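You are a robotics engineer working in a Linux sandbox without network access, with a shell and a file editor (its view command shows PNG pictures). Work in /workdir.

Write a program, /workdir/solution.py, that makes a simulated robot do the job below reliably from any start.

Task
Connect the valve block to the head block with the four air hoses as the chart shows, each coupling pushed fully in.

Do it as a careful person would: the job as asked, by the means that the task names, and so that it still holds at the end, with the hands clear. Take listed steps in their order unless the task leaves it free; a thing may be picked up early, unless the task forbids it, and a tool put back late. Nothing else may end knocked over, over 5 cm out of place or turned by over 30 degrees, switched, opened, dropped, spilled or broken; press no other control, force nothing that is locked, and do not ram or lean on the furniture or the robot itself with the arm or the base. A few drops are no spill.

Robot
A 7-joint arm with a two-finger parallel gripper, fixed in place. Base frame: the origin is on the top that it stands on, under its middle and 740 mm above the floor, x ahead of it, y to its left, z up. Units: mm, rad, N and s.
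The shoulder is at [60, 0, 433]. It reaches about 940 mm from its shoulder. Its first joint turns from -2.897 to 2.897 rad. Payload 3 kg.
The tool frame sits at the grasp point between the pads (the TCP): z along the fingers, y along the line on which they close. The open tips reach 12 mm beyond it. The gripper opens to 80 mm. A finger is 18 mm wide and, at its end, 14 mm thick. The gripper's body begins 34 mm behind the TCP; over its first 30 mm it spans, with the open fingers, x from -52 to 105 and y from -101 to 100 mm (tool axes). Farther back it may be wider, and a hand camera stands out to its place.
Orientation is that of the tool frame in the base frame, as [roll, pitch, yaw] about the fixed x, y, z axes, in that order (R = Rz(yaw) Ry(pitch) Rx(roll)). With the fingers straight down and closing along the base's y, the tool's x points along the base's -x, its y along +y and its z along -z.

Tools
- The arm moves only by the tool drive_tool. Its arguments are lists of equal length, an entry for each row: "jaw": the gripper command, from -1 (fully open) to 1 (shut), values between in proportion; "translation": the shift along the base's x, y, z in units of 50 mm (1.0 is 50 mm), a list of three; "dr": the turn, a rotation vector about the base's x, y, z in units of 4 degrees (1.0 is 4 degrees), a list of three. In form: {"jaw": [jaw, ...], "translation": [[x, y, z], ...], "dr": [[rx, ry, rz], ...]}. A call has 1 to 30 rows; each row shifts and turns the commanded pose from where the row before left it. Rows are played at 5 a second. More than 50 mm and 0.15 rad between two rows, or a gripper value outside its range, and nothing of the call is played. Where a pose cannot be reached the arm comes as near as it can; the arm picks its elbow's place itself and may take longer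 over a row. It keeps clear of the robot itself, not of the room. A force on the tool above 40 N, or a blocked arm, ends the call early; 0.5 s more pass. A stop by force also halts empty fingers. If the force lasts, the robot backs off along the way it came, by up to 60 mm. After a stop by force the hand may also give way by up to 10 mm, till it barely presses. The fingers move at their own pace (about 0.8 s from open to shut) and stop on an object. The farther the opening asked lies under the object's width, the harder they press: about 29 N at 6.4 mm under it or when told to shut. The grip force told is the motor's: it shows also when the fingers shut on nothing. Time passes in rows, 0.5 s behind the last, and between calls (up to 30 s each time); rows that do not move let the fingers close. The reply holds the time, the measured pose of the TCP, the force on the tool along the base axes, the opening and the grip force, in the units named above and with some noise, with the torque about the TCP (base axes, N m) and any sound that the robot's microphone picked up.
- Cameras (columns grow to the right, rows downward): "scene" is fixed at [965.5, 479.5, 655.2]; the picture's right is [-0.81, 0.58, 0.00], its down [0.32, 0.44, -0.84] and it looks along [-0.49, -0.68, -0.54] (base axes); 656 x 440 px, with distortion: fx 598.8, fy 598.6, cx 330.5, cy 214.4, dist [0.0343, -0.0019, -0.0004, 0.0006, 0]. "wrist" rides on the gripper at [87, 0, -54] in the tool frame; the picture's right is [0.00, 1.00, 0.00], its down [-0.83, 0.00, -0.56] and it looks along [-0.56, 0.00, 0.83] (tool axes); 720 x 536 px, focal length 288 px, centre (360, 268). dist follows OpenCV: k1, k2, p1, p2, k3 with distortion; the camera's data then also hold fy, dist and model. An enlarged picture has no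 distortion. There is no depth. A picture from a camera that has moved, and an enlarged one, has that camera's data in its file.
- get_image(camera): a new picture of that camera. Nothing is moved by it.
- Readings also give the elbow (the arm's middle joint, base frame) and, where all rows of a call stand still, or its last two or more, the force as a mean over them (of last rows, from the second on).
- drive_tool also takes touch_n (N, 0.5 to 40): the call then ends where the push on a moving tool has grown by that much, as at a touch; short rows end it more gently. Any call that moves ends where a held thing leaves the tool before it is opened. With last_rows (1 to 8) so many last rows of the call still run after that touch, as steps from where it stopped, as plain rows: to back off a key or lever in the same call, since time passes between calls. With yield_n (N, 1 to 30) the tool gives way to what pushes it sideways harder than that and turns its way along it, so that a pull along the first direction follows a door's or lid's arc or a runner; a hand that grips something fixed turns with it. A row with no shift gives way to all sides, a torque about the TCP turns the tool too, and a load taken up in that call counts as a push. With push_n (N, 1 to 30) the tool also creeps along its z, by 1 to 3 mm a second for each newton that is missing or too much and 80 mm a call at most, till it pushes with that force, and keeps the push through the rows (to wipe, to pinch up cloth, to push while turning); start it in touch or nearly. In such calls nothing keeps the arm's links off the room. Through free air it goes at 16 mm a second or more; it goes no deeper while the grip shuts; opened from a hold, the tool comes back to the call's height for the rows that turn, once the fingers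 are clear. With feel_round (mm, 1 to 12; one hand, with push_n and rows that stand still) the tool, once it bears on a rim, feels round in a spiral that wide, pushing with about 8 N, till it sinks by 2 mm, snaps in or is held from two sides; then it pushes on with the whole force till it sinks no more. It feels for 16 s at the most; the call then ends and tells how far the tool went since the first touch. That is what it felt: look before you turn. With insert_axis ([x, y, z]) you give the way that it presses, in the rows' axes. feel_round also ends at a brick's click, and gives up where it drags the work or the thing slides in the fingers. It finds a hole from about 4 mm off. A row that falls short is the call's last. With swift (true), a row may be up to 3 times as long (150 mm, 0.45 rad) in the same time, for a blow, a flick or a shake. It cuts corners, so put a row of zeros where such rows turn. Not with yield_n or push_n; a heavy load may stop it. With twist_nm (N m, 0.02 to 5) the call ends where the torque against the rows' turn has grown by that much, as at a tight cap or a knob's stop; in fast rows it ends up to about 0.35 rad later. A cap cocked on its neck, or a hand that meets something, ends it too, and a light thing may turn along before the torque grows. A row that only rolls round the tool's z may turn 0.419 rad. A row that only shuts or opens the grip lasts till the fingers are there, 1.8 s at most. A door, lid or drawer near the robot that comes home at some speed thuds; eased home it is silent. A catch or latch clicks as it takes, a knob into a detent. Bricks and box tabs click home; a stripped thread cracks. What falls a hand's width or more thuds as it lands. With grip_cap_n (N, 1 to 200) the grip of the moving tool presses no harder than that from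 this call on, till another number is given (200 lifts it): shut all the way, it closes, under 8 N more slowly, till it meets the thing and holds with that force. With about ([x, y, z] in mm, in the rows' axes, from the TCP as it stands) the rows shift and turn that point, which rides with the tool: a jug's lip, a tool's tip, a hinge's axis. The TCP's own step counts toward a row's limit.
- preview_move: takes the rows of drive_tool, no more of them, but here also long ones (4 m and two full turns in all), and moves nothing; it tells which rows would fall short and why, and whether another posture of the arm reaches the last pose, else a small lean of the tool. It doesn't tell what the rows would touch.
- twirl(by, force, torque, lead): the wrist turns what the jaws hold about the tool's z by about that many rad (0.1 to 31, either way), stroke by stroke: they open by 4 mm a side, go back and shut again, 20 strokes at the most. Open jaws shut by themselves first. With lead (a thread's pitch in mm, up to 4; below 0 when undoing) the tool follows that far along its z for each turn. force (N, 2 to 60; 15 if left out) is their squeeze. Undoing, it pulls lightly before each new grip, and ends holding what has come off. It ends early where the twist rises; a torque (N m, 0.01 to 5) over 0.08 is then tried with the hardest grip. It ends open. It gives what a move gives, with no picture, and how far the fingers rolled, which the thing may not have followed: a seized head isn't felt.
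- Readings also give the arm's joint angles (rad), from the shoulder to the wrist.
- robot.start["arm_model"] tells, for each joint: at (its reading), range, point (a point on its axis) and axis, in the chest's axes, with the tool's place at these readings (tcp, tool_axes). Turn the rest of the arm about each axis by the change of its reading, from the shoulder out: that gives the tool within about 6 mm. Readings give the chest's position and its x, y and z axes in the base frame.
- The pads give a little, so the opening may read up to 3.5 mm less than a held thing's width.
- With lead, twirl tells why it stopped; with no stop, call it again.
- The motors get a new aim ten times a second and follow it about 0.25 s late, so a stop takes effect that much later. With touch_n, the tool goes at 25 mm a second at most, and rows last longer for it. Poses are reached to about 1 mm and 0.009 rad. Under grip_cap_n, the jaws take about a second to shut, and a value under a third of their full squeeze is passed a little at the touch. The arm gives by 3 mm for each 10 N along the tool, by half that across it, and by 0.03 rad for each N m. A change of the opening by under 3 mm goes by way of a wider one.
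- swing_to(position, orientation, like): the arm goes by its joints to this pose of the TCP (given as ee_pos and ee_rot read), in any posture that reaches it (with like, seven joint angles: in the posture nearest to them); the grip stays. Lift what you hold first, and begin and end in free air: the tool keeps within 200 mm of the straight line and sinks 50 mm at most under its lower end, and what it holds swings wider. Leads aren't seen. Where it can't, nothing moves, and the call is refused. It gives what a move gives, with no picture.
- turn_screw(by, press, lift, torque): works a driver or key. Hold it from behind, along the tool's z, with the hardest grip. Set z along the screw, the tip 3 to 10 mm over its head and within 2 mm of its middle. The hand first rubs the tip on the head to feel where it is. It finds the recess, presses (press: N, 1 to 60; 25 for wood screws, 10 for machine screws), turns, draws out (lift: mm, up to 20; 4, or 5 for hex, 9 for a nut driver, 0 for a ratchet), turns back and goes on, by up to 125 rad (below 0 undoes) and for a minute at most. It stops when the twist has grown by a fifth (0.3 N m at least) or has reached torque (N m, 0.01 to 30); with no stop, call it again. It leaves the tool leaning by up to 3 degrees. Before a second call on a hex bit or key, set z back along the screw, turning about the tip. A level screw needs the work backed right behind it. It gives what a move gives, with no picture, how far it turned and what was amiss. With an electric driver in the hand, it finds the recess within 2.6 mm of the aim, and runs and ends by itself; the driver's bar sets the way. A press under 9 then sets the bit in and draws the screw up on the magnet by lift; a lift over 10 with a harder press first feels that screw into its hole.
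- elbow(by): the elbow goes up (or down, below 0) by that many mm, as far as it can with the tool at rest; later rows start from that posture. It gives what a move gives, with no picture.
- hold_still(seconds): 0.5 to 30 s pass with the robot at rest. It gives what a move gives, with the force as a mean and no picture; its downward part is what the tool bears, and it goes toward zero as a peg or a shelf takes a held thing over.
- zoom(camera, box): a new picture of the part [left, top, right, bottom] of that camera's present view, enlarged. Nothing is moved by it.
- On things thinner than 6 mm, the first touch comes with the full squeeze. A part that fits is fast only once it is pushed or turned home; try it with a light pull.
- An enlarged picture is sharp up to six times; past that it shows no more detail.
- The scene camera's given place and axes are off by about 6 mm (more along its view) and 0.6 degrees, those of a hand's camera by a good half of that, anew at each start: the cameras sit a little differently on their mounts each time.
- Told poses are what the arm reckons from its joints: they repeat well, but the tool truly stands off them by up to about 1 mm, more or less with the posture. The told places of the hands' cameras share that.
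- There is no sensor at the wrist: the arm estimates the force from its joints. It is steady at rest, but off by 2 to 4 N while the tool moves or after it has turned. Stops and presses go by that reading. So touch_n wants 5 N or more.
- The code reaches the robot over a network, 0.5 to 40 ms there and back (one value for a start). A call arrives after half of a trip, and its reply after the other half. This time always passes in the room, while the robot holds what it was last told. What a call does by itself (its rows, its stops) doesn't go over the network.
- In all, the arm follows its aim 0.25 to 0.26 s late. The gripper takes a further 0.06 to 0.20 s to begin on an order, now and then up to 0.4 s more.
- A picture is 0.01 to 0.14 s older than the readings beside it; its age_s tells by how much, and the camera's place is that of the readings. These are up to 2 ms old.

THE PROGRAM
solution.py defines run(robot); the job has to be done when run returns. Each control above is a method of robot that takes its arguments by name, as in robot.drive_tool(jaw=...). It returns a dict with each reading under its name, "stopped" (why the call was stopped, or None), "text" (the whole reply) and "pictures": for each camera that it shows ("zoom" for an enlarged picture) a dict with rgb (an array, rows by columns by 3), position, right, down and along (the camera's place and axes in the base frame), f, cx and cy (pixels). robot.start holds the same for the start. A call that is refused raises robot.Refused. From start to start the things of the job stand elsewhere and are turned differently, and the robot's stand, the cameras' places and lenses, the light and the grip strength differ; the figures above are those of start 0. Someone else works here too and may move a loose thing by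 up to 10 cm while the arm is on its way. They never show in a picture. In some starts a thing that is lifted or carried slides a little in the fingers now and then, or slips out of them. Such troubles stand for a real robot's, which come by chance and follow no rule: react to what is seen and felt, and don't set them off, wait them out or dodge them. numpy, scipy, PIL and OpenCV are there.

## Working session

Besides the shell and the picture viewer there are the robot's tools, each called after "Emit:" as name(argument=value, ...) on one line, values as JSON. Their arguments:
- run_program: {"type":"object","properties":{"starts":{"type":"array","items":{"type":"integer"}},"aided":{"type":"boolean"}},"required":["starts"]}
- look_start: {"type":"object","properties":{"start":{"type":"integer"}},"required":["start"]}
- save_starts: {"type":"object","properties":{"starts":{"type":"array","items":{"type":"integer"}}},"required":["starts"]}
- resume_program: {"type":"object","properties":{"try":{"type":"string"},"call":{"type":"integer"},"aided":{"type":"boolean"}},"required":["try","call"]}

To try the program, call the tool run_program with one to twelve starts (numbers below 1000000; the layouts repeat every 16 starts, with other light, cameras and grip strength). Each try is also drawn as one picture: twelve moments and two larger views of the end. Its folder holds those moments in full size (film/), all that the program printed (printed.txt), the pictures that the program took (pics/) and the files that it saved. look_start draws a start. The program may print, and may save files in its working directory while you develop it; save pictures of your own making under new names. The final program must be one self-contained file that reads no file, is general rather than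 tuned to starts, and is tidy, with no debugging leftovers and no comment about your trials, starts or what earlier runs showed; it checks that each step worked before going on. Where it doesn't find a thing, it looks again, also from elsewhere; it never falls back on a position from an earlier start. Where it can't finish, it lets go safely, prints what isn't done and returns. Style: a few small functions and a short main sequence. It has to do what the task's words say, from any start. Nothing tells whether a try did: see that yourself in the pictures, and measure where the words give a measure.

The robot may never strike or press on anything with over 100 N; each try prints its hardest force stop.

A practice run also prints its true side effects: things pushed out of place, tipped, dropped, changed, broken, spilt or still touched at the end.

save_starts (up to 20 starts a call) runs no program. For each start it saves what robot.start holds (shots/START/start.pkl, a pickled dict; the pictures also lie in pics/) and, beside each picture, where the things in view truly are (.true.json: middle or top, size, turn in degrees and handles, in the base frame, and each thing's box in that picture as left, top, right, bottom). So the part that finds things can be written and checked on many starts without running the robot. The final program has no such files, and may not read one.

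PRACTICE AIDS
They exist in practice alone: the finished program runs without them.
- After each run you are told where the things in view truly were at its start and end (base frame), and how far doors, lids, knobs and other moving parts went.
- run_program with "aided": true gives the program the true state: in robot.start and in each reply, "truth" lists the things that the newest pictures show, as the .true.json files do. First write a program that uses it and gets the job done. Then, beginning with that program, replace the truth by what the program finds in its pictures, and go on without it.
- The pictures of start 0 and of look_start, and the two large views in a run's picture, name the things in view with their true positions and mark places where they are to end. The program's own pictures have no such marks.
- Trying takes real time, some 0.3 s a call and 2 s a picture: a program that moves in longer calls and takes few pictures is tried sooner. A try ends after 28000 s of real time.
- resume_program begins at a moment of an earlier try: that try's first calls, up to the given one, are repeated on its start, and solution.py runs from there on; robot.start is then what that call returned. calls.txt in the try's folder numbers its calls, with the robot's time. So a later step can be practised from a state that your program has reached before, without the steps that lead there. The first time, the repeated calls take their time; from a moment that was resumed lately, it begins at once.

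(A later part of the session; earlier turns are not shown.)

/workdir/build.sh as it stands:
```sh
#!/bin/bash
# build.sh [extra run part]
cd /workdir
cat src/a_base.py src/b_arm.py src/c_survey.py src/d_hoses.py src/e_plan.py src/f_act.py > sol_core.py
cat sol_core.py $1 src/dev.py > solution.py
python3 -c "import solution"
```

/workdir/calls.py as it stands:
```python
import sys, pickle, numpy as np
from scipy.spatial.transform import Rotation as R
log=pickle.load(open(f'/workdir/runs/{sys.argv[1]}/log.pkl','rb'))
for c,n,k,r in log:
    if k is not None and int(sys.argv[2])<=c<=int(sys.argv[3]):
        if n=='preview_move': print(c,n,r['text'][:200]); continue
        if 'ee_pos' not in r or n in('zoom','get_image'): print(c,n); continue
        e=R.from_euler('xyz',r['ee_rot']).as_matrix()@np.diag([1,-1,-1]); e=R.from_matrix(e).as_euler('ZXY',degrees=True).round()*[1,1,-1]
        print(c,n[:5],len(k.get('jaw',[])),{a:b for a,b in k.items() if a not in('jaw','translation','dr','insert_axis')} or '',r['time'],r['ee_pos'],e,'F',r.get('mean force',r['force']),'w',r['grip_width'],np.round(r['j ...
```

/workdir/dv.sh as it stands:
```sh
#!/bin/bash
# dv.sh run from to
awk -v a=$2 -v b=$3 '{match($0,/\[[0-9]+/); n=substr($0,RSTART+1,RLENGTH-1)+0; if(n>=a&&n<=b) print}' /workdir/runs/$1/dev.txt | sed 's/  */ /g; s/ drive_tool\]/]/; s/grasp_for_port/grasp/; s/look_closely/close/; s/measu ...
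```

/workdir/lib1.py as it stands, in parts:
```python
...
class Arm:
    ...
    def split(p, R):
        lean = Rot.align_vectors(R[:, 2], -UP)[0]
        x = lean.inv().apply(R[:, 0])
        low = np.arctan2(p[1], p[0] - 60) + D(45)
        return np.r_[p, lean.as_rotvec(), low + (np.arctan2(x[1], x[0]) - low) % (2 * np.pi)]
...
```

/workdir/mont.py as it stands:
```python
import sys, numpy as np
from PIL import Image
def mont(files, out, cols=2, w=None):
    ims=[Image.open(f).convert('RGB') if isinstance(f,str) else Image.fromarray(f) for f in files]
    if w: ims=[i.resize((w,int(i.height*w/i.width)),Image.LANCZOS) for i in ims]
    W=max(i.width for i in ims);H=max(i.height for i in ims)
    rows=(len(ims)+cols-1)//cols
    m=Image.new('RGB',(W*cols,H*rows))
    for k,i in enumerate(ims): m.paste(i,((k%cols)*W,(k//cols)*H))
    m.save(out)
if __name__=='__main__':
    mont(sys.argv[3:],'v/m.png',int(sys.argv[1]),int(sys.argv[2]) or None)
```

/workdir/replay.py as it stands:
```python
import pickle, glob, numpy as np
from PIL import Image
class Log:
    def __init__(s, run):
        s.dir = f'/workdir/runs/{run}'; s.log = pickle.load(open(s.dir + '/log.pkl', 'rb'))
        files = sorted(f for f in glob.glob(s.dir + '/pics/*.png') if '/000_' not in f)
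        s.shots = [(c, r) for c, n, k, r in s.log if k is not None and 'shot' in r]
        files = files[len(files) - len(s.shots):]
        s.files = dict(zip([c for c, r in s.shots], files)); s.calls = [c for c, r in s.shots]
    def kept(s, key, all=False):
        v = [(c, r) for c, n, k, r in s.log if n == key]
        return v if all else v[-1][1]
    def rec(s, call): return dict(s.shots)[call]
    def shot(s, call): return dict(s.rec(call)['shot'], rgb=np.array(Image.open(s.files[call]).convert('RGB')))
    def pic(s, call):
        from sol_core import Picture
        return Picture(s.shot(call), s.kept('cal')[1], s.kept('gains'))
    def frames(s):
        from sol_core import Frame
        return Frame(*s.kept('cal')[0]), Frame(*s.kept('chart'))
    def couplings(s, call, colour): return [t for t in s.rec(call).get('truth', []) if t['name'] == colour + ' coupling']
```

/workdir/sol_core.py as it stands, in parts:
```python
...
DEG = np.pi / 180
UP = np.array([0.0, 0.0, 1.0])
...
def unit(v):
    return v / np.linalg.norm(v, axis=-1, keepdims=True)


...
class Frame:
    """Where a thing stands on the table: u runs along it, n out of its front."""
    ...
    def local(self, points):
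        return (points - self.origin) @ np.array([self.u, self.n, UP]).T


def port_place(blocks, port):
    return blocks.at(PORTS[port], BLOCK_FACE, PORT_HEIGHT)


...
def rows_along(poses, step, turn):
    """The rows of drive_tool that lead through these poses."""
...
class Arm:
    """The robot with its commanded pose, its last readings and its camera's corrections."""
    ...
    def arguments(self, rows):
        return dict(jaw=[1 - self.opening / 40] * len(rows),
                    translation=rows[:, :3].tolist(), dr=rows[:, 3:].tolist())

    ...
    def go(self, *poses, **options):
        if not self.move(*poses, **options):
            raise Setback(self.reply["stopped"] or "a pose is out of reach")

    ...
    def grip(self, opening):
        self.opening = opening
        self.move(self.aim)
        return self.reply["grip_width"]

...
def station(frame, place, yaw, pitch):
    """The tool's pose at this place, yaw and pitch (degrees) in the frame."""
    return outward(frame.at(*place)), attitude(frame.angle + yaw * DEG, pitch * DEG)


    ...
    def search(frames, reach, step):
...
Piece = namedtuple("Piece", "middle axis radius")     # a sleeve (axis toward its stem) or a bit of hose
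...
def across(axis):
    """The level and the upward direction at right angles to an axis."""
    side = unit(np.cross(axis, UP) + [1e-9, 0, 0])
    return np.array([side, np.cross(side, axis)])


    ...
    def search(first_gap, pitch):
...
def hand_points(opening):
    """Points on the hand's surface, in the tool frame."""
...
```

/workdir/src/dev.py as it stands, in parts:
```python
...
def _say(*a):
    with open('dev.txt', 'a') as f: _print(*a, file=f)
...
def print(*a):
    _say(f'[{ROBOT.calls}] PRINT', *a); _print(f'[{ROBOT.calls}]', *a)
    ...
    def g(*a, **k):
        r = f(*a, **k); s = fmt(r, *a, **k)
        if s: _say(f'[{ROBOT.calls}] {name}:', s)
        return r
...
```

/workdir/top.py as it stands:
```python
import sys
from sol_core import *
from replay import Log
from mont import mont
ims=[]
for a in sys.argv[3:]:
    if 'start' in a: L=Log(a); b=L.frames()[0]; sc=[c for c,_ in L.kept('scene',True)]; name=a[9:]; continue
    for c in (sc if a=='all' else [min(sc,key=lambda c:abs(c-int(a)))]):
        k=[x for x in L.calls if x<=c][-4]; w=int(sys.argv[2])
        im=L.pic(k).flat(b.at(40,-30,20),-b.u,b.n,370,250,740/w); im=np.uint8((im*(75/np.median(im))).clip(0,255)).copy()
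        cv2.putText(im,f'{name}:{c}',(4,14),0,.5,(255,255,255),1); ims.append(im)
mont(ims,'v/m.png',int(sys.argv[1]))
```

```bash
cd /workdir && cat > seq.sh <<'EOF'
#!/bin/bash
for r in "$@"; do echo -n "$r: "; grep -E "grasp_for|clearing|PRINT|snap|FAILED" /workdir/runs/$r/dev.txt | python3 -c "
import sys,re
o=[];g=''
for l in sys.stdin:
    n=re.search(r'\[(\d+)',l).group(1)
    if 'grasp_for' in l:
        w=l.split(); g=w[2][0]+w[3]+('s' if 'SLIDE' in l else '')
    elif 'clearing' in l: o.append(f'C{g[0]}@{n}')
    elif 'snap' in l: o.append(g)
    elif 'FAILED' in l: o.append(f'F@{n}')
    else: o.append(f'<{g}@{n} '+' '.join(l.split()[-3:])+'>' if 'again' in l else l.split('PRINT ')[1].strip()[:30])
print(' '.join(o))"; done
EOF
chmod +x seq.sh; ./seq.sh 016_start{3,4,6,9,10,12}; ./dv.sh 016_start3 44 52 150;  ./dv.sh 016_start3 96 107 150; ./dv.sh 016_start6 214 222 150; ./dv.sh 016_start12 142 150 150; python3 calls.py 016_start3 49 52;  python3 calls.py 016_start3 106 107; python3 calls.py 016_start6 220 222; python3 calls.py 016_start12 148 150
```

```text
016_start3: <y2s@52 not get hold> y2 <y7s@107 its way down> F@149 y7s F@224 r6 r0 F@301 g5 g3 b4 b1 All four hoses are connected.
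016_start4: g3 Cg@72 Cg@94 Cg@115 Cg@137 Cg@158 Cg@180 Cg@202 y2 Cy@254 y7 r6 r0s b4 b1 Cb@444 Cb@464 Cb@485 Cb@507 Cb@527 Cb@549 g3 Not connected: green.
016_start6: r6 r0s g5s g3 b4 <b1s@222 not get hold> b1s F@297 y2 y7 All four hoses are connected.
016_start9: y2 Cy@139 Cy@162 Cy@197 <y7@221 where it was> <y7@243 where it was> <y7@262 where it was> <y7@279 where it was> r6 r0 <g5@362 the green hose> <g5@374 the green hose> <g5@386 the green hose> <g5@398 the green hose> <g5@411 the green hose> <g5@423 the green hose> <g3@435 the green hose> <g5@447 the green hose> b1 b4 Cy@540 <y7s@579 out of reach> Not connected: yellow, green.
016_start10: y7 y2s r6 r0s g5 g3 b1 b4 All four hoses are connected.
016_start12: r0 r6s y2 <y7s@150 not get hold> y7s g3 g5 b4 b1 All four hoses are connected.
[46] close: 248,-78,9 h343 p-1 q0.96 err [1.7 -0.5 1.3] -0 tilt 88
[47] grasp: yellow 2 [4.7 4.8] 1.1 open 34 SLIDE 75
[52] PRINT Trying again: the fingers did not get hold
[97] over: r -53,-103,11 h174 p0, 474,-35,8 h18 p0 | y -197,-128,9 h195 p4 | g 195,-134,10 h360 p0, -233,-143,9 h180 p4 | b -150,-186,9 h186 p0, 317,-
[98] grasp: yellow 7 [9.9 8.5] 6.0 open 27 SLIDE 44
[103] close: -195,-125,9 h194 p0 q0.89 err [0.8 -0.5 1.2] 0 tilt 90
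[104] grasp: yellow 7 [3.8 7.1] 9.7 open 27 SLIDE 51
 [107] stopped in row 10: touch
[107] PRINT Trying again: the hand met something on its way down
[214] close: 138,-190,13 h308 p1 q0.77 err [-0.6 0.7 1.7] 1 tilt 91
[215] grasp: blue 1 [10.1 6.4] 9.5 open 27 SLIDE 39
[222] PRINT Trying again: the fingers did not get hold
[144] close: -185,-122,9 h193 p-0 q0.99 err [-0.8 1.2 0.6] -0 tilt 90
[145] grasp: yellow 7 [11. 5.5] 0.2 open 27 SLIDE 39
[150] PRINT Trying again: the fingers did not get hold
49 drive 4  63.3 [456.1, 466.7, 68.4] [-20.   0.   0.] F [0.1, -5.7, 6.0] w 36.7 
50 drive 10 {'touch_n': 12} 66.0 [456.2, 466.7, 13.7] [-20.  -0.   0.] F [0.4, 0.4, 0.4] w 36.7 
51 drive 13 {'touch_n': 12} 69.5 [520.6, 503.0, 14.8] [10.  0. -0.] F [-1.3, -0.9, -1.6] w 33.9 
52 drive 1  70.6 [520.6, 503.0, 14.8] [10.  0. -0.] F [-0.62, -0.69, -1.58] w 4.8 
106 drive 4  150.9 [276.6, 203.5, 68.2] [-122.   -0.   -0.] F [-0.1, 1.3, -3.0] w 11.4 
107 drive 10 {'touch_n': 12} 153.9 [276.7, 203.1, 17.2] [-121.    0.    0.] F [0.1, 0.5, 1.4] w 11.4 
220 drive 10 {'touch_n': 12} 353.6 [584.0, -238.8, 13.8] [-45.  -0.  -0.] F [-1.4, 0.5, 0.2] w 16.9 
221 drive 7 {'touch_n': 12} 355.6 [610.5, -267.4, 15.6] [-51.  -0.  10.] F [0.8, -0.6, 0.5] w 27.0 
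222 drive 1  356.7 [610.5, -267.3, 15.4] [-51.  -0.  10.] F [0.79, -0.86, 0.58] w 5.3 
148 drive 10 {'touch_n': 12} 234.8 [342.6, -147.2, 13.2] [-165.   -0.   -0.] F [-1.2, -0.7, -0.9] w 16.6 
149 drive 7 {'touch_n': 12} 236.9 [305.2, -154.8, 14.0] [-167.   -0.   -0.] F [1.0, 2.1, -1.4] w 26.7 
150 drive 1  238.0 [305.2, -154.8, 14.0] [-167.   -0.   -0.] F [1.02, 2.01, -1.35] w 8.2 
```

```bash
cd /workdir && for r in 016_start{3,4,6,10,12}; do grep -E "grasp_for|measure_hold" runs/$r/dev.txt | grep -A1 SLIDE | grep -B1 measure_hold | grep -v '^--' | sed 's/grasp_for_port: //; s/measure_hold://; s/  */ /g' | paste - - | cut -c1-130; done; ./dv.sh 016_start3 138 158 150; ./dv.sh 016_start3 215 233 150;  ./dv.sh 016_start3 292 310 150; ./dv.sh 016_start6 286 306 150; ./dv.sh 016_start4 425 446 200; ./dv.sh 016_start4 570 596 150
```

```text
[126] yellow 7 [3.8 7.3] 9.7 open 27 SLIDE 59	[140] [3.3 8.2] 9.7 q0.99 truth [ 4. -0. 8.3] tilt 91
[348] red 0 [5. 5.4] -0.2 open 27 SLIDE 45	[360] [5.6 6. ] -0.4 q1.00 truth [ 7.2 -0.1 5.2] tilt 90
[78] red 0 [5. 5.5] -0.6 open 27 SLIDE 51	[91] [3.6 5.8] 0.7 q1.04 truth [3.9 0.3 5.6] tilt 89
[116] green 5 [5. 5.7] 0.3 open 27 SLIDE 75	[126] [4.3 7. ] 0.5 q1.01 truth [5.4 0.6 6.9] tilt 90
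[242] blue 1 [-0.6 10.2] 31.2 open 28 SLIDE 60	[254] [5.6 9.9] 21.1 q0.99 truth [ 5.9 0.7 10.4] tilt 100
[78] yellow 2 [5. 4.9] 0.3 open 27 SLIDE 65	[89] [4.8 5.5] 1.7 q1.13 truth [ 6.4 -0.4 6.6] tilt 89
[145] red 0 [5. 5.6] 0.3 open 27 SLIDE 50	[156] [3.8 6. ] 0.1 q1.08 truth [ 5.7 -0.1 6.6] tilt 91
[77] red 6 [5. 5.6] 0.8 open 27 SLIDE 40	[88] [3. 6.3] 0.6 q1.01 truth [ 5.2 -0.5 6.3] tilt 90
[169] yellow 7 [11. 5.4] 0.2 open 27 SLIDE 45	[180] [9.5 5.9] -0.4 q1.13 truth [12. 0.4 5.9] tilt 90
[140] hold: [3.3 8.2] 9.7 q0.99 truth [4. -0. 8.3] tilt 91
[144] least_lean: 7 18
 [147] REACH: row 3 (row 3: the arm would meet the robot's body; short by 0.0 mm and 0.0 rad); went: [3.1, -2.9, 0.4]
[149] push_home: FAILED
[151] hold: [3.4 8.2] 9.6 q1.01 truth [4.4 0.4 8.5] tilt 90
[156] least_lean: 7 24
 [216] heard: thud
[218] hold: [4.9 6.5] -9.4 q0.96 truth [5.7 0.5 7.4] tilt 99
 [221] went: [1.5, -1.1, -0.3] sank
[224] push_home: FAILED
[226] hold: [4.9 6.4] -10.5 q0.76 truth [5.4 0.7 7. ] tilt 91
 [229] REACH: row 3 (row 3: the arm would meet the robot's body; short by 0.0 mm and 0.0 rad); went: [4.8, -5.1, 0.4]; heard: snap sank
[295] hold: [3.7 7.7] 10.2 q0.95 truth [5.1 0.6 8.2] tilt 90
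 [298] went: [3.3, -2.7, 0.3] sank
[301] push_home: FAILED
[303] hold: [3.9 7.6] 10.1 q0.92 truth [4.4 1.2 8.1] tilt 90
 [306] went: [4.3, -4.5, 0.5]; heard: snap sank
[292] hold: [1.6 9.9] 21.3 q0.89 truth [1.9 0.4 11.1] tilt 90
 [295] went: [-0.4, -2.8, 3.3] sank
[297] push_home: FAILED
[299] hold: [0.4 10. ] 24.2 q0.76 truth [0.8 -0.1 10.5] tilt 88
 [301] went: [0.0, -9.2, 0.3]; heard: snap sank
[425] hold: [3.5 5.7] 26.7 q0.78 truth [4.5 -0.1 6.5] tilt 90
 [428] went: [0.3, -6.4, 0.3]; heard: snap sank
[443] over: r | y | g | b chart [8. -259.]
[444] clearing_move: [46. 129. 25.] lift 60 to [32. 67. 25.]
[571] close: 166,-48,45 h266 p-11 q0.81 err [-1.1 0.2 0.7] 3 tilt 80
[572] grasp: green 3 [4.3 3.9] 10.8 open 27
[580] hold: [4.2 4.1] 10.3 q0.95 truth [5.7 -0.6 4.2] tilt 90
 [582] went: [0.2, -8.4, 0.0]; heard: snap sank
[596] over: r | y | g | b chart [7. -261.]
[596] PRINT Not connected: green.
```

```bash
cd /workdir && ./dv.sh 016_start4 500 570 130; python3 calls.py 016_start4 532 537; python3 calls.py 016_start3 145 149; python3 calls.py 016_start3 296 301;  python3 calls.py 016_start3 213 217; cat ins.py
```

```text
[506] over: r | y | g | b chart [8. -259.]
[507] clearing_move: [43. 132. 25.] lift 60 to [33. 70. 25.]
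 [512] stopped in row 6: touch
[526] over: r | y | g | b chart [8. -259.]
[527] clearing_move: [42. 131. 26.] lift 60 to [53. 89. 26.]
 [534] heard: pop
[548] over: r | y | g | b chart [8. -259.]
[549] clearing_move: [-70. 65. 88.] lift 60 to [-30. 125. 88.]
[567] over: r | y | g 165,-48,48 h264 p-4 | b chart [7. -261.]
[568] grasp: green 3 [4.8 3.3] 4.0 open 27
532 drive 10 {'touch_n': 12} 881.8 [521.9, 95.0, 27.0] [100.  -0.   0.] F [-0.8, 0.3, -0.2] w 17.4 
533 drive 1  882.7 [521.9, 94.9, 26.9] [100.  -0.   0.] F [-0.8, 0.21, -0.11] w 4.8 
534 drive 16 {'touch_n': 12} 887.4 [532.7, 54.1, 86.7] [160.  -0.  -0.] F [0.6, -0.6, -0.5] w 5.5 
535 drive 12 {'touch_n': 8} 890.7 [533.1, 53.3, 18.0] [160.  -0.  -0.] F [0.0, -0.2, 1.5] w 5.5 
536 drive 1  891.6 [532.2, 53.6, 17.1] [160.  -0.  -0.] F [-0.29, 0.03, -0.2] w 27.4 
537 drive 4  892.9 [531.9, 53.3, 90.8] [160.  -0.  -0.] F [-1.6, 0.2, -1.6] w 27.4 
145 drive 5  216.0 [121.3, 289.0, 33.3] [-45. -18.  10.] F [-0.1, -0.3, -0.7] w 14.7 
146 drive 2  216.9 [121.1, 290.0, 33.1] [-45. -18.  10.] F [-0.1, 0.3, -0.7] w 14.7 
147 drive 3 {'push_n': 18, 'feel_round': 4} 227.4 [132.0, 279.6, 33.8] [-45. -18.   9.] F [-4.95, 4.5, -0.19] w 14.7 
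148 drive 4  228.7 [132.0, 279.6, 33.7] [-45. -18.   9.] F [7.54, -1.17, -0.63] w 14.7 
149 drive 1  229.4 [131.9, 279.5, 33.8] [-45. -18.   9.] F [2.7, 2.7, 0.2] w 14.7 
296 drive 4  422.7 [187.0, 357.5, 32.3] [-45.   0.  10.] F [-0.3, 0.5, 1.4] w 14.5 
297 drive 2  423.6 [187.1, 356.5, 33.3] [-45.   0.  10.] F [-0.1, -0.2, 0.4] w 14.5 
298 drive 3 {'push_n': 18, 'feel_round': 4} 432.4 [197.8, 346.3, 33.3] [-46.   1.  10.] F [-5.33, 4.32, 1.13] w 14.5 
299 drive 4  433.7 [194.5, 349.6, 33.3] [-46.   1.  10.] F [3.97, -3.48, 1.59] w 14.5 
300 drive 3  434.9 [193.5, 350.5, 33.2] [-46.   1.  10.] F [1.95, -1.93, 1.09] w 14.5 
301 drive 3  436.0 [190.8, 353.2, 33.4] [-46.   1.  10.] F [-0.07, 0.46, 0.49] w 14.5 
213 drive 1  283.0 [337.6, 273.6, 14.7] [-138.   -0.   -0.] F [-0.25, -1.57, -0.57] w 14.7 
214 drive 4  284.3 [337.2, 273.1, 69.4] [-138.   -0.   -0.] F [-0.5, -0.3, -1.1] w 14.5 
215 preview_move every row is in reach
216 drive 14  287.7 [138.6, 336.8, 90.1] [-45.  -0.   0.] F [0.4, -2.7, 3.6] w 14.5 
217 drive 11 {'touch_n': 16} 290.8 [139.3, 336.4, 31.4] [-45.  -0.   0.] F [0.4, 0.2, -0.8] w 14.5 
import sys, pickle, numpy as np, re
from sol_core import *
from replay import Log
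for run in sys.argv[2:]:
    L=Log(run); b=L.frames()[0]; calls={c:(n,k,r) for c,n,k,r in L.log if k is not None}; holds=L.kept('hold',True); n_ok=0
    for c,(n,k,r) in calls.items():
        if 'feel_round' in k:
            hc,(col,h0,h1,pose)=[h for h in holds if h[0]<c][-1]
            P=lambda r:(np.array(r['ee_pos']),Rotation.from_euler('xyz',r['ee_rot']).as_matrix())
            s=in_room(Piece(*h1),P(r)); q=b.local(s.middle); port=int(np.argmin(abs(q[0]-np.array(PORTS))))
            snap='snap' in r['text']; n_ok+=snap
            if snap and sys.argv[1]!='all': continue
            T=[t for t in calls[hc][2].get('truth',[]) if t['name']==col+' coupling']; e=''
            if T:
                t=min(T,key=lambda t:distance(pose[0],t['centre'])); m=in_room(Piece(*h1),pose); e=f"err {b.local(m.middle+m.axis-t['centre']+b.origin).round(1)} p{np.arcsin(m.axis[2])/DEG:.0f}/{t['tilt']-90} yaw {(t['yaw']-b.angle/DEG+90)%180-90:.0f}"
            went=re.findall(r'touch: (\[.*?\])',r['text'])
            print(run[9:],c,col[0],port,'snap' if snap else (r['stopped'] or '')[17:45],f"hold {h1[0][::2].round(1)} {np.arctan2(h1[1][2],h1[1][0])/DEG:.0f}",'end',(q-[PORTS[port],35,26]).round(1),*went,'gave %.1f'%((np.array(calls[c+1][2]['ee_pos'])-r['ee_pos'])@b.n),e)
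    print(run,n_ok,'snaps')
```

```bash
cd /workdir && python3 top.py 4 400 016_start9 0 71 139 162 197 221 012_start5 70 012_start7 0 70 012_start11 70 016_start12 0 013_start8 70 && cp v/m.png v/m1.png; python3 - <<'EOF'
import json,glob,numpy as np
from sol_core import *
from replay import Log
for st,run in ((13,'013_start13'),(14,'008_start14'),(15,'008_start15')):
    L=Log(run); b,ch=L.frames(); T={}
    for k in L.calls[:10]:
        for t in L.rec(k).get('truth',[]):
            if 'coupling' in t['name']: l=b.local(np.array(t['centre'])); T[t['name'][0],l[0]>0]=l.round().astype(int).tolist()
    print(st,b.origin.round(),[(k[0],v) for k,v in sorted(T.items())])
EOF
```

```text
13 [380. -87.   0.] [('b', [-259, -162, 8]), ('b', [209, -177, 8]), ('g', [-289, -86, 8]), ('g', [137, -130, 8]), ('r', [-157, -59, 8]), ('r', [378, -72, 8]), ('y', [-134, 81, 8]), ('y', [363, 58, 8])]
14 [479. -87.   0.] [('b', [-274, -192, 8]), ('b', [193, -202, 8]), ('g', [-214, -145, 8]), ('g', [214, -135, 8]), ('r', [-283, -41, 9]), ('r', [245, -105, 8]), ('y', [-171, -58, 8]), ('y', [324, -59, 8])]
15 [366. 242.   0.] [('b', [-268, -208, 8]), ('b', [200, -196, 8]), ('g', [-321, -96, 9]), ('g', [76, -218, 9]), ('r', [-244, -114, 12]), ('r', [291, -120, 8]), ('y', [-291, -39, 8]), ('y', [205, -77, 8])]
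```

View /workdir/v/m1.png

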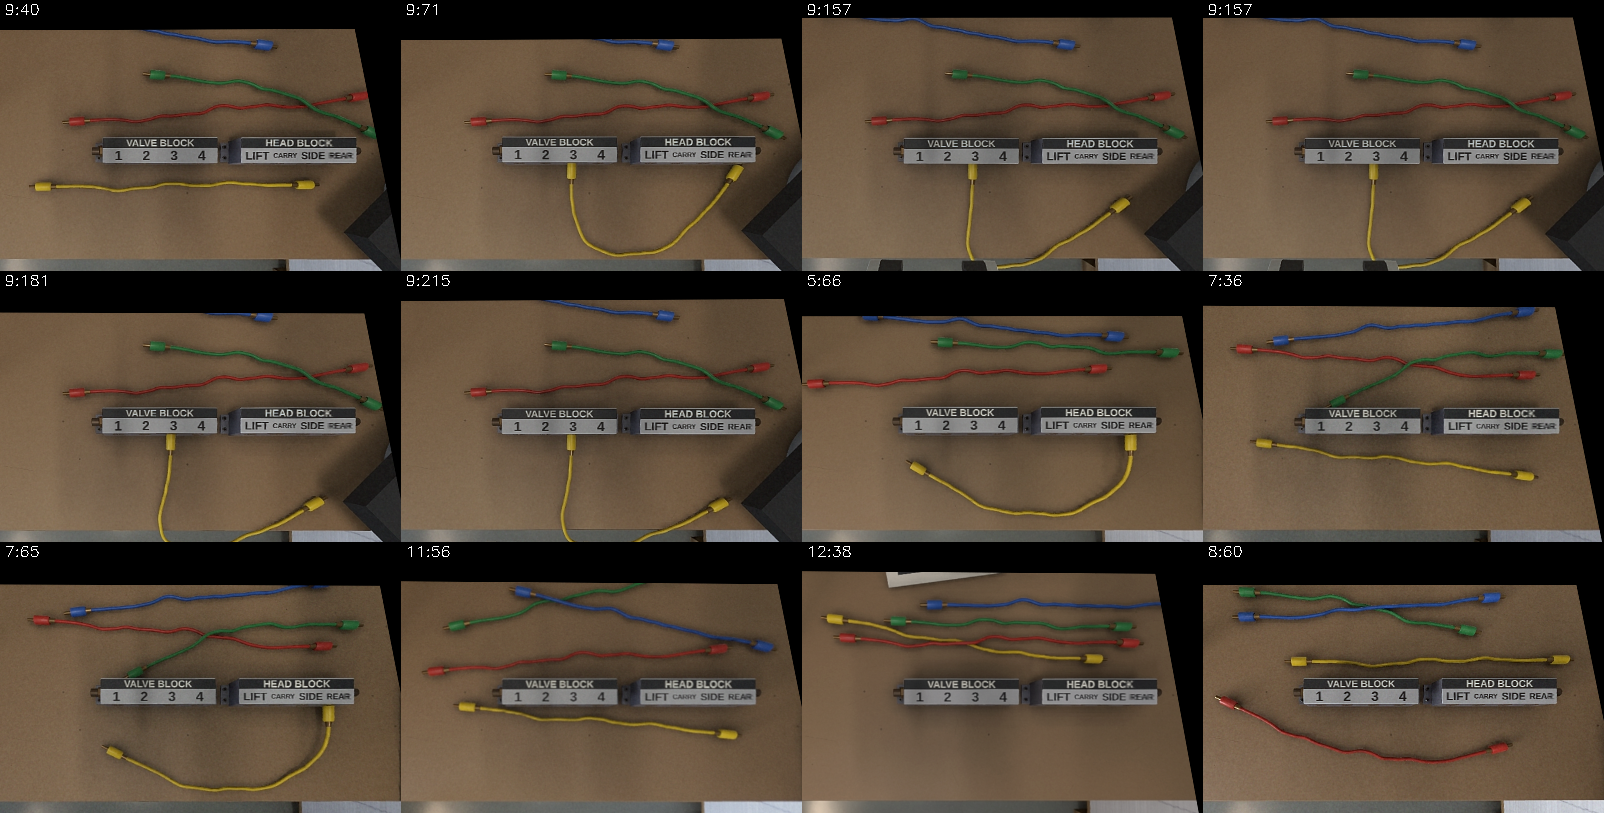

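```bash
cd /workdir && cat src/x_probe.py | head -30; tail -3 runs/013_start13/calls.txt | cut -c1-100; python3 - <<'EOF'
from replay import Log
for r in ('013_start13','016_start9'):
    L=Log(r); print([round(float(x),4) for x in L.kept('cal')[0]], [round(float(x),3) for x in L.kept('chart')], L.calls[:12])
EOF
```

```text
import re
def run(robot):
    arm = Arm(robot)
    blocks = measure_blocks(arm, find_blocks(arm))
    arm.go(station(blocks,(0,60,170),270,0))
    arm.grip(15)
    H=lambda pitch,back=11,d=9:Piece(back*np.array([np.cos(pitch*DEG),0,np.sin(pitch*DEG)])+d*np.array([-np.sin(pitch*DEG),0,np.cos(pitch*DEG)]), np.array([np.cos(pitch*DEG),0,np.sin(pitch*DEG)]), 8)
    for lean,pitch in ((36,0),(44,0),(44,-12),(44,12)):
        p = seated_pose(blocks, 4, H(pitch), lean*DEG); q=p[0]+90*blocks.n
        arm.settle((q+40*UP,p[1]),20)
        arm.move((q-15*UP,p[1]),step=2,touch_n=5); pose=arm.pose()
        _say('touch',lean,pitch,pose[0].round(1),'model low %.1f'%(pose[0]+hand_points(15)@pose[1].T)[:,2].min(),arm.force())
        arm.shift(40*UP)
    p = seated_pose(blocks, 7, REAR_HOLD, 36*DEG)
    arm.go((p[0]+120*blocks.u+90*UP, p[1]))
    def margin(q,R,over):
        rows = rows_along([arm.aim,(q+70*blocks.u,R),(q-over*blocks.u,R)],150,.6)
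        t = robot.preview_move(**arm.arguments(rows))['text']
        m = re.search(r'short by ([\d.]+) mm and ([\d.]+)', t)
        return f'{over-float(m[1]):.0f}'+('' if float(m[2])==0 else f'/{m[2]}') if m else f'>{over}'
    for lean in (0,20,36,40,44):
        p = seated_pose(blocks, 7, H(0), lean*DEG)
        _say('lean',lean,'off',*[margin(p[0]+off*blocks.n,p[1],20) for off in (-60,-40,-20,-10,0,7,14,25,40,80,120)])
        _say('lean',lean,'up',*[margin(p[0]+14*blocks.n+z*UP,p[1],20) for z in (-10,0,10,20,40,70)])
    for pitch in (-20,-10,-5,5):
        p = seated_pose(blocks, 7, H(pitch), 40*DEG)
        _say('pitch',pitch,*[margin(p[0]+off*blocks.n,p[1],20) for off in (0,14,28)])
    for yaw in (-20,-10,-5,5,10):
        p = seated_pose(blocks, 7, H(0), 40*DEG)
42 34.5 s preview_move
43 34.5 s preview_move
44 34.5 s preview_move
[379.8418, -87.3019, -0.0015] [419.489, -321.362, 0.016] [3, 5, 7, 9, 11, 13, 15, 17, 19]
[365.5906, 242.6026, 0.7842] [576.518, 77.169, 0.749] [3, 5, 7, 9, 11, 13, 15, 17, 19, 33, 35, 37]
```

```bash
cd /workdir && cat > src/x_probe.py <<'EOF'

import re
def run(robot):
    arm = Arm(robot)
    blocks, chart = (Frame(379.8418,-87.3019,-0.0015), Frame(419.489,-321.362,0.016)) if arm.aim[0][1] < 100 else (Frame(365.5906,242.6026,0.7842), Frame(576.518,77.169,0.749))
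    arm.go(station(blocks,(130,0,170),270,0))
    arm.grip(15)
    H=lambda pitch,back,d:Piece(back*np.array([np.cos(pitch*DEG),0,np.sin(pitch*DEG)])+d*np.array([-np.sin(pitch*DEG),0,np.cos(pitch*DEG)]), np.array([np.cos(pitch*DEG),0,np.sin(pitch*DEG)]), 8)
    def pose(held,lean,tilt,off,yaw=0):
        up=np.cos(lean)*UP+np.sin(lean)*blocks.u
        out=unit(blocks.n+np.tan(tilt)*up+np.tan(yaw)*np.cross(blocks.n,up))
        axes=Rotation.align_vectors([-out,up],[held.axis,-across(held.axis)[1]],[np.inf,1])[0].as_matrix()
        return port_place(blocks,7)+(13+off)*out-axes@held.middle,axes
    def margin(q,R,over=15):
        rows = rows_along([arm.aim,(q+70*blocks.u,R),(q-over*blocks.u,R)],150,.6)
        t = robot.preview_move(**arm.arguments(rows))['text']
        m = re.search(r'short by ([\d.]+) mm and ([\d.]+)', t)
        return f'{over-float(m[1]):.0f}'+('' if float(m[2])==0 else f'/{m[2]}') if m else f'>{over}'
    for pitch,tilt in ((0,0),(6,0),(6,3),(6,6),(6,7.5),(10,7.5),(10,10)):
        o=[]
        for lean in (36,39,41,43):
            ps=[pose(H(pitch,12.5,9),lean*DEG,tilt*DEG,off) for off in (0,16)]
            pts=blocks.local(ps[0][0]+hand_points(15)@ps[0][1].T)
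            o.append(f"L{lean}: z{pts[:,2].min():.1f} n{pts[pts[:,2]<46,1].min()-22:.1f} u{margin(*ps[0])},{margin(*ps[1])}")
        _say(pitch,tilt,' | '.join(o))
EOF
./build.sh src/x_probe.py
```

```text
(no output)
```

Emit:
resume_program(try="013_start13", call=19)

```text
start 13: the program ran to its end; ended at 38 s after 58 calls; force stops 0; side effects: none; picture: runs/017_start13/film.png
truly, at the start (base frame, mm): red hose middle [490.0, -168.0, 4.0]; red coupling middle [758.0, -160.0, 8.0], turned 94.0 degrees; red coupling middle [223.0, -146.0, 8.0], turned 80.0 degrees; blue hose middle [355.0, -258.0, 4.0]; blue coupling middle [589.0, -265.0, 8.0], turned 88.0 degrees; blue coupling middle [121.0, -249.0, 8.0], turned 88.0 degrees; yellow hose middle [495.0, -18.0, 4.0]; yellow coupling middle [743.0, -30.0, 8.0], turned 87.0 degrees; yellow coupling middle [246.0, -6.0, 8.0], turned 87.0 degrees; green hose middle [304.0, -197.0, 4.0]; green coupling middle [517.0, -218.0, 8.0], turned 84.0 degrees; green coupling middle [91.0, -173.0, 8.0], turned 85.0 degrees; hose chart middle [423.0, -418.0, 133.0], turned -179.0 degrees
truly, at the end (base frame, mm): red hose middle [490.0, -168.0, 4.0]; red coupling middle [758.0, -160.0, 8.0], turned 94.0 degrees; red coupling middle [223.0, -146.0, 8.0], turned 80.0 degrees; blue hose middle [355.0, -258.0, 4.0]; blue coupling middle [589.0, -265.0, 8.0], turned 88.0 degrees; blue coupling middle [121.0, -249.0, 8.0], turned 88.0 degrees; yellow hose middle [495.0, -18.0, 4.0]; yellow coupling middle [743.0, -30.0, 8.0], turned 87.0 degrees; yellow coupling middle [246.0, -6.0, 8.0], turned 87.0 degrees; green hose middle [304.0, -197.0, 4.0]; green coupling middle [517.0, -218.0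, 8.0], turned 84.0 degrees; green coupling middle [91.0, -173.0, 8.0], turned 85.0 degrees; hose chart middle [423.0, -418.0, 133.0], turned -179.0 degrees
```

Emit:
resume_program(try="016_start9", call=19)

```text
start 9: the program ran to its end; ended at 37 s after 58 calls; force stops 0; side effects: none; picture: runs/018_start9/film.png
truly, at the start (base frame, mm): red hose middle [425.0, 188.0, 4.0]; red coupling middle [600.0, 393.0, 8.0], turned 139.0 degrees; red coupling middle [255.0, -19.0, 8.0], turned 144.0 degrees; blue hose middle [638.0, 177.0, 4.0]; blue coupling middle [825.0, 318.0, 8.0], turned 127.0 degrees; blue coupling middle [451.0, 37.0, 8.0], turned 127.0 degrees; yellow hose middle [382.0, 349.0, 4.0]; yellow coupling middle [557.0, 526.0, 8.0], turned 135.0 degrees; yellow coupling middle [208.0, 171.0, 8.0], turned 135.0 degrees; green hose middle [381.0, 100.0, 6.0]; green coupling middle [555.0, 222.0, 8.0], turned 130.0 degrees; green coupling middle [188.0, 11.0, 8.0], turned 110.0 degrees
truly, at the end (base frame, mm): red hose middle [425.0, 188.0, 4.0]; red coupling middle [600.0, 393.0, 8.0], turned 139.0 degrees; red coupling middle [255.0, -19.0, 8.0], turned 144.0 degrees; blue hose middle [638.0, 177.0, 4.0]; blue coupling middle [825.0, 318.0, 8.0], turned 127.0 degrees; yellow hose middle [382.0, 349.0, 4.0]; yellow coupling middle [557.0, 526.0, 8.0], turned 135.0 degrees; yellow coupling middle [208.0, 171.0, 8.0], turned 135.0 degrees; green hose middle [381.0, 100.0, 6.0]; green coupling middle [555.0, 222.0, 8.0], turned 130.0 degrees; green coupling middle [188.0, 11.0, 8.0], turned 110.0 degrees; hose chart middle [642.0, 7.0, 133.0], turned -136.0 degrees
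```

```bash
cd /workdir && cat runs/017*/dev.txt runs/018*/dev.txt
```

```text
0 0 L36: z6.7 n3.5 u-9,-13 | L39: z1.5 n3.5 u-4,-9 | L41: z-1.9 n3.5 u-1,-6 | L43: z-5.3 n3.5 u2,-2
6 0 L36: z5.0 n8.3 u-10,-14 | L39: z-0.1 n8.3 u-6,-10 | L41: z-3.5 n8.3 u-4,-8 | L43: z-6.8 n8.3 u0,-4
6 3 L36: z7.0 n5.4 u-9,-13 | L39: z1.8 n5.4 u-5,-9 | L41: z-1.7 n5.4 u-2,-5 | L43: z-5.1 n5.4 u2,-2
6 6 L36: z8.8 n2.4 u-8,-12 | L39: z3.6 n2.4 u-2,-8 | L41: z0.1 n2.4 u0,-4 | L43: z-3.4 n2.4 u3,-1
6 7.5 L36: z9.0 n-0.1 u-6,-12 | L39: z3.7 n-0.3 u-2,-6 | L41: z0.2 n-0.5 u2,-4 | L43: z-3.3 n-0.7 u4,0
10 7.5 L36: z8.7 n4.1 u-8,-12 | L39: z3.4 n4.1 u-4,-8 | L41: z-0.1 n4.1 u-1,-4 | L43: z-3.5 n4.1 u3,-1
10 10 L36: z10.2 n1.5 u-6,-10 | L39: z4.9 n1.5 u-2,-6 | L41: z1.3 n1.5 u2,-2 | L43: z-2.2 n1.5 u4,0
0 0 L36: z6.7 n3.5 u>15,6 | L39: z1.5 n3.5 u>15,>15 | L41: z-1.9 n3.5 u>15,>15 | L43: z-5.3 n3.5 u>15,>15
6 0 L36: z5.0 n8.3 u>15,-1 | L39: z-0.1 n8.3 u>15,6 | L41: z-3.5 n8.3 u>15,10 | L43: z-6.8 n8.3 u>15,>15
6 3 L36: z7.0 n5.4 u>15,7 | L39: z1.8 n5.4 u>15,>15 | L41: z-1.7 n5.4 u>15,>15 | L43: z-5.1 n5.4 u>15,>15
6 6 L36: z8.8 n2.4 u>15,>15 | L39: z3.6 n2.4 u>15,>15 | L41: z0.1 n2.4 u>15,>15 | L43: z-3.4 n2.4 u>15,>15
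6 7.5 L36: z9.0 n-0.1 u>15,>15 | L39: z3.7 n-0.3 u>15,>15 | L41: z0.2 n-0.5 u>15,>15 | L43: z-3.3 n-0.7 u>15,>15
10 7.5 L36: z8.7 n4.1 u>15,>15 | L39: z3.4 n4.1 u>15,>15 | L41: z-0.1 n4.1 u>15,>15 | L43: z-3.5 n4.1 u>15,>15
10 10 L36: z10.2 n1.5 u>15,>15 | L39: z4.9 n1.5 u>15,>15 | L41: z1.3 n1.5 u>15,>15 | L43: z-2.2 n1.5 u>15,>15
```

```bash
cd /workdir && grep -v "drive_tool\|fit_ports" runs/015_start13/dev.txt | cut -c1-150; ls runs/017_start13/film | head -20; python3 -c "
from PIL import Image
i=Image.open('shots/13/pics/000_scene.png'); i.resize((984,660)).crop((380,120,984,560)).save('v/m.png')"
```

```text
touch 36 0 [338.5  48.7  26.6] model low 0.3 [ 0.1 -1.   7.9]
touch 44 0 [338.2  49.4  40.5] model low 0.7 [ 0.5 -3.9  2.5]
touch 44 -12 [338.8  47.8  42.1] model low -0.2 [ 0.  -2.5  2.6]
touch 44 12 [338.8  48.8  42.1] model low -0.4 [ 1.1 -2.7  0. ]
lean 0 off -63 -63 -63 -63 -63 -67 -70 17/0.017 14/0.035 -69 -63
lean 0 up -66 -70 -71 -71/0.017 -71/0.017 -72/0.017
lean 20 off -35 -35 -35 -35 -35 -35 -35 -36 -38 -35 -33
lean 20 up -38 -35 -38 -40 -47 -47
lean 36 off 7 7 3 -4 -8 -11 -14 -15 -15 -12 7
lean 36 up -8 -14 -18 -21 -22 -21
lean 40 off 16 16 9 2 -3 -5 -7 -10 -10 -7 13
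lean 40 up -3 -7 -11 -14 -17 -14
lean 44 off >20 >20 14 7 3 0 -1 -4 -4 -1 >20
lean 44 up 3 -1 -5 -7 -10 -7
pitch -20 6 -1 -7
pitch -10 2 -5 -8
pitch -5 -1 -7 -10
pitch 5 -5 -8 -11
yaw -20 -3 -7 -10
yaw -10 -3 -7 -8
yaw -5 -4 -7 -10
yaw 5 -3 -7 -10
yaw 10 0 -7 -10
[13.83144104 15.22230221  9.40790322]
00_0s.png
01_5s.png
02_5s.png
03_11s.png
04_11s.png
05_21s.png
06_21s.png
07_31s.png
08_31s.png
09_37s.png
10_37s.png
11_38s.png
```

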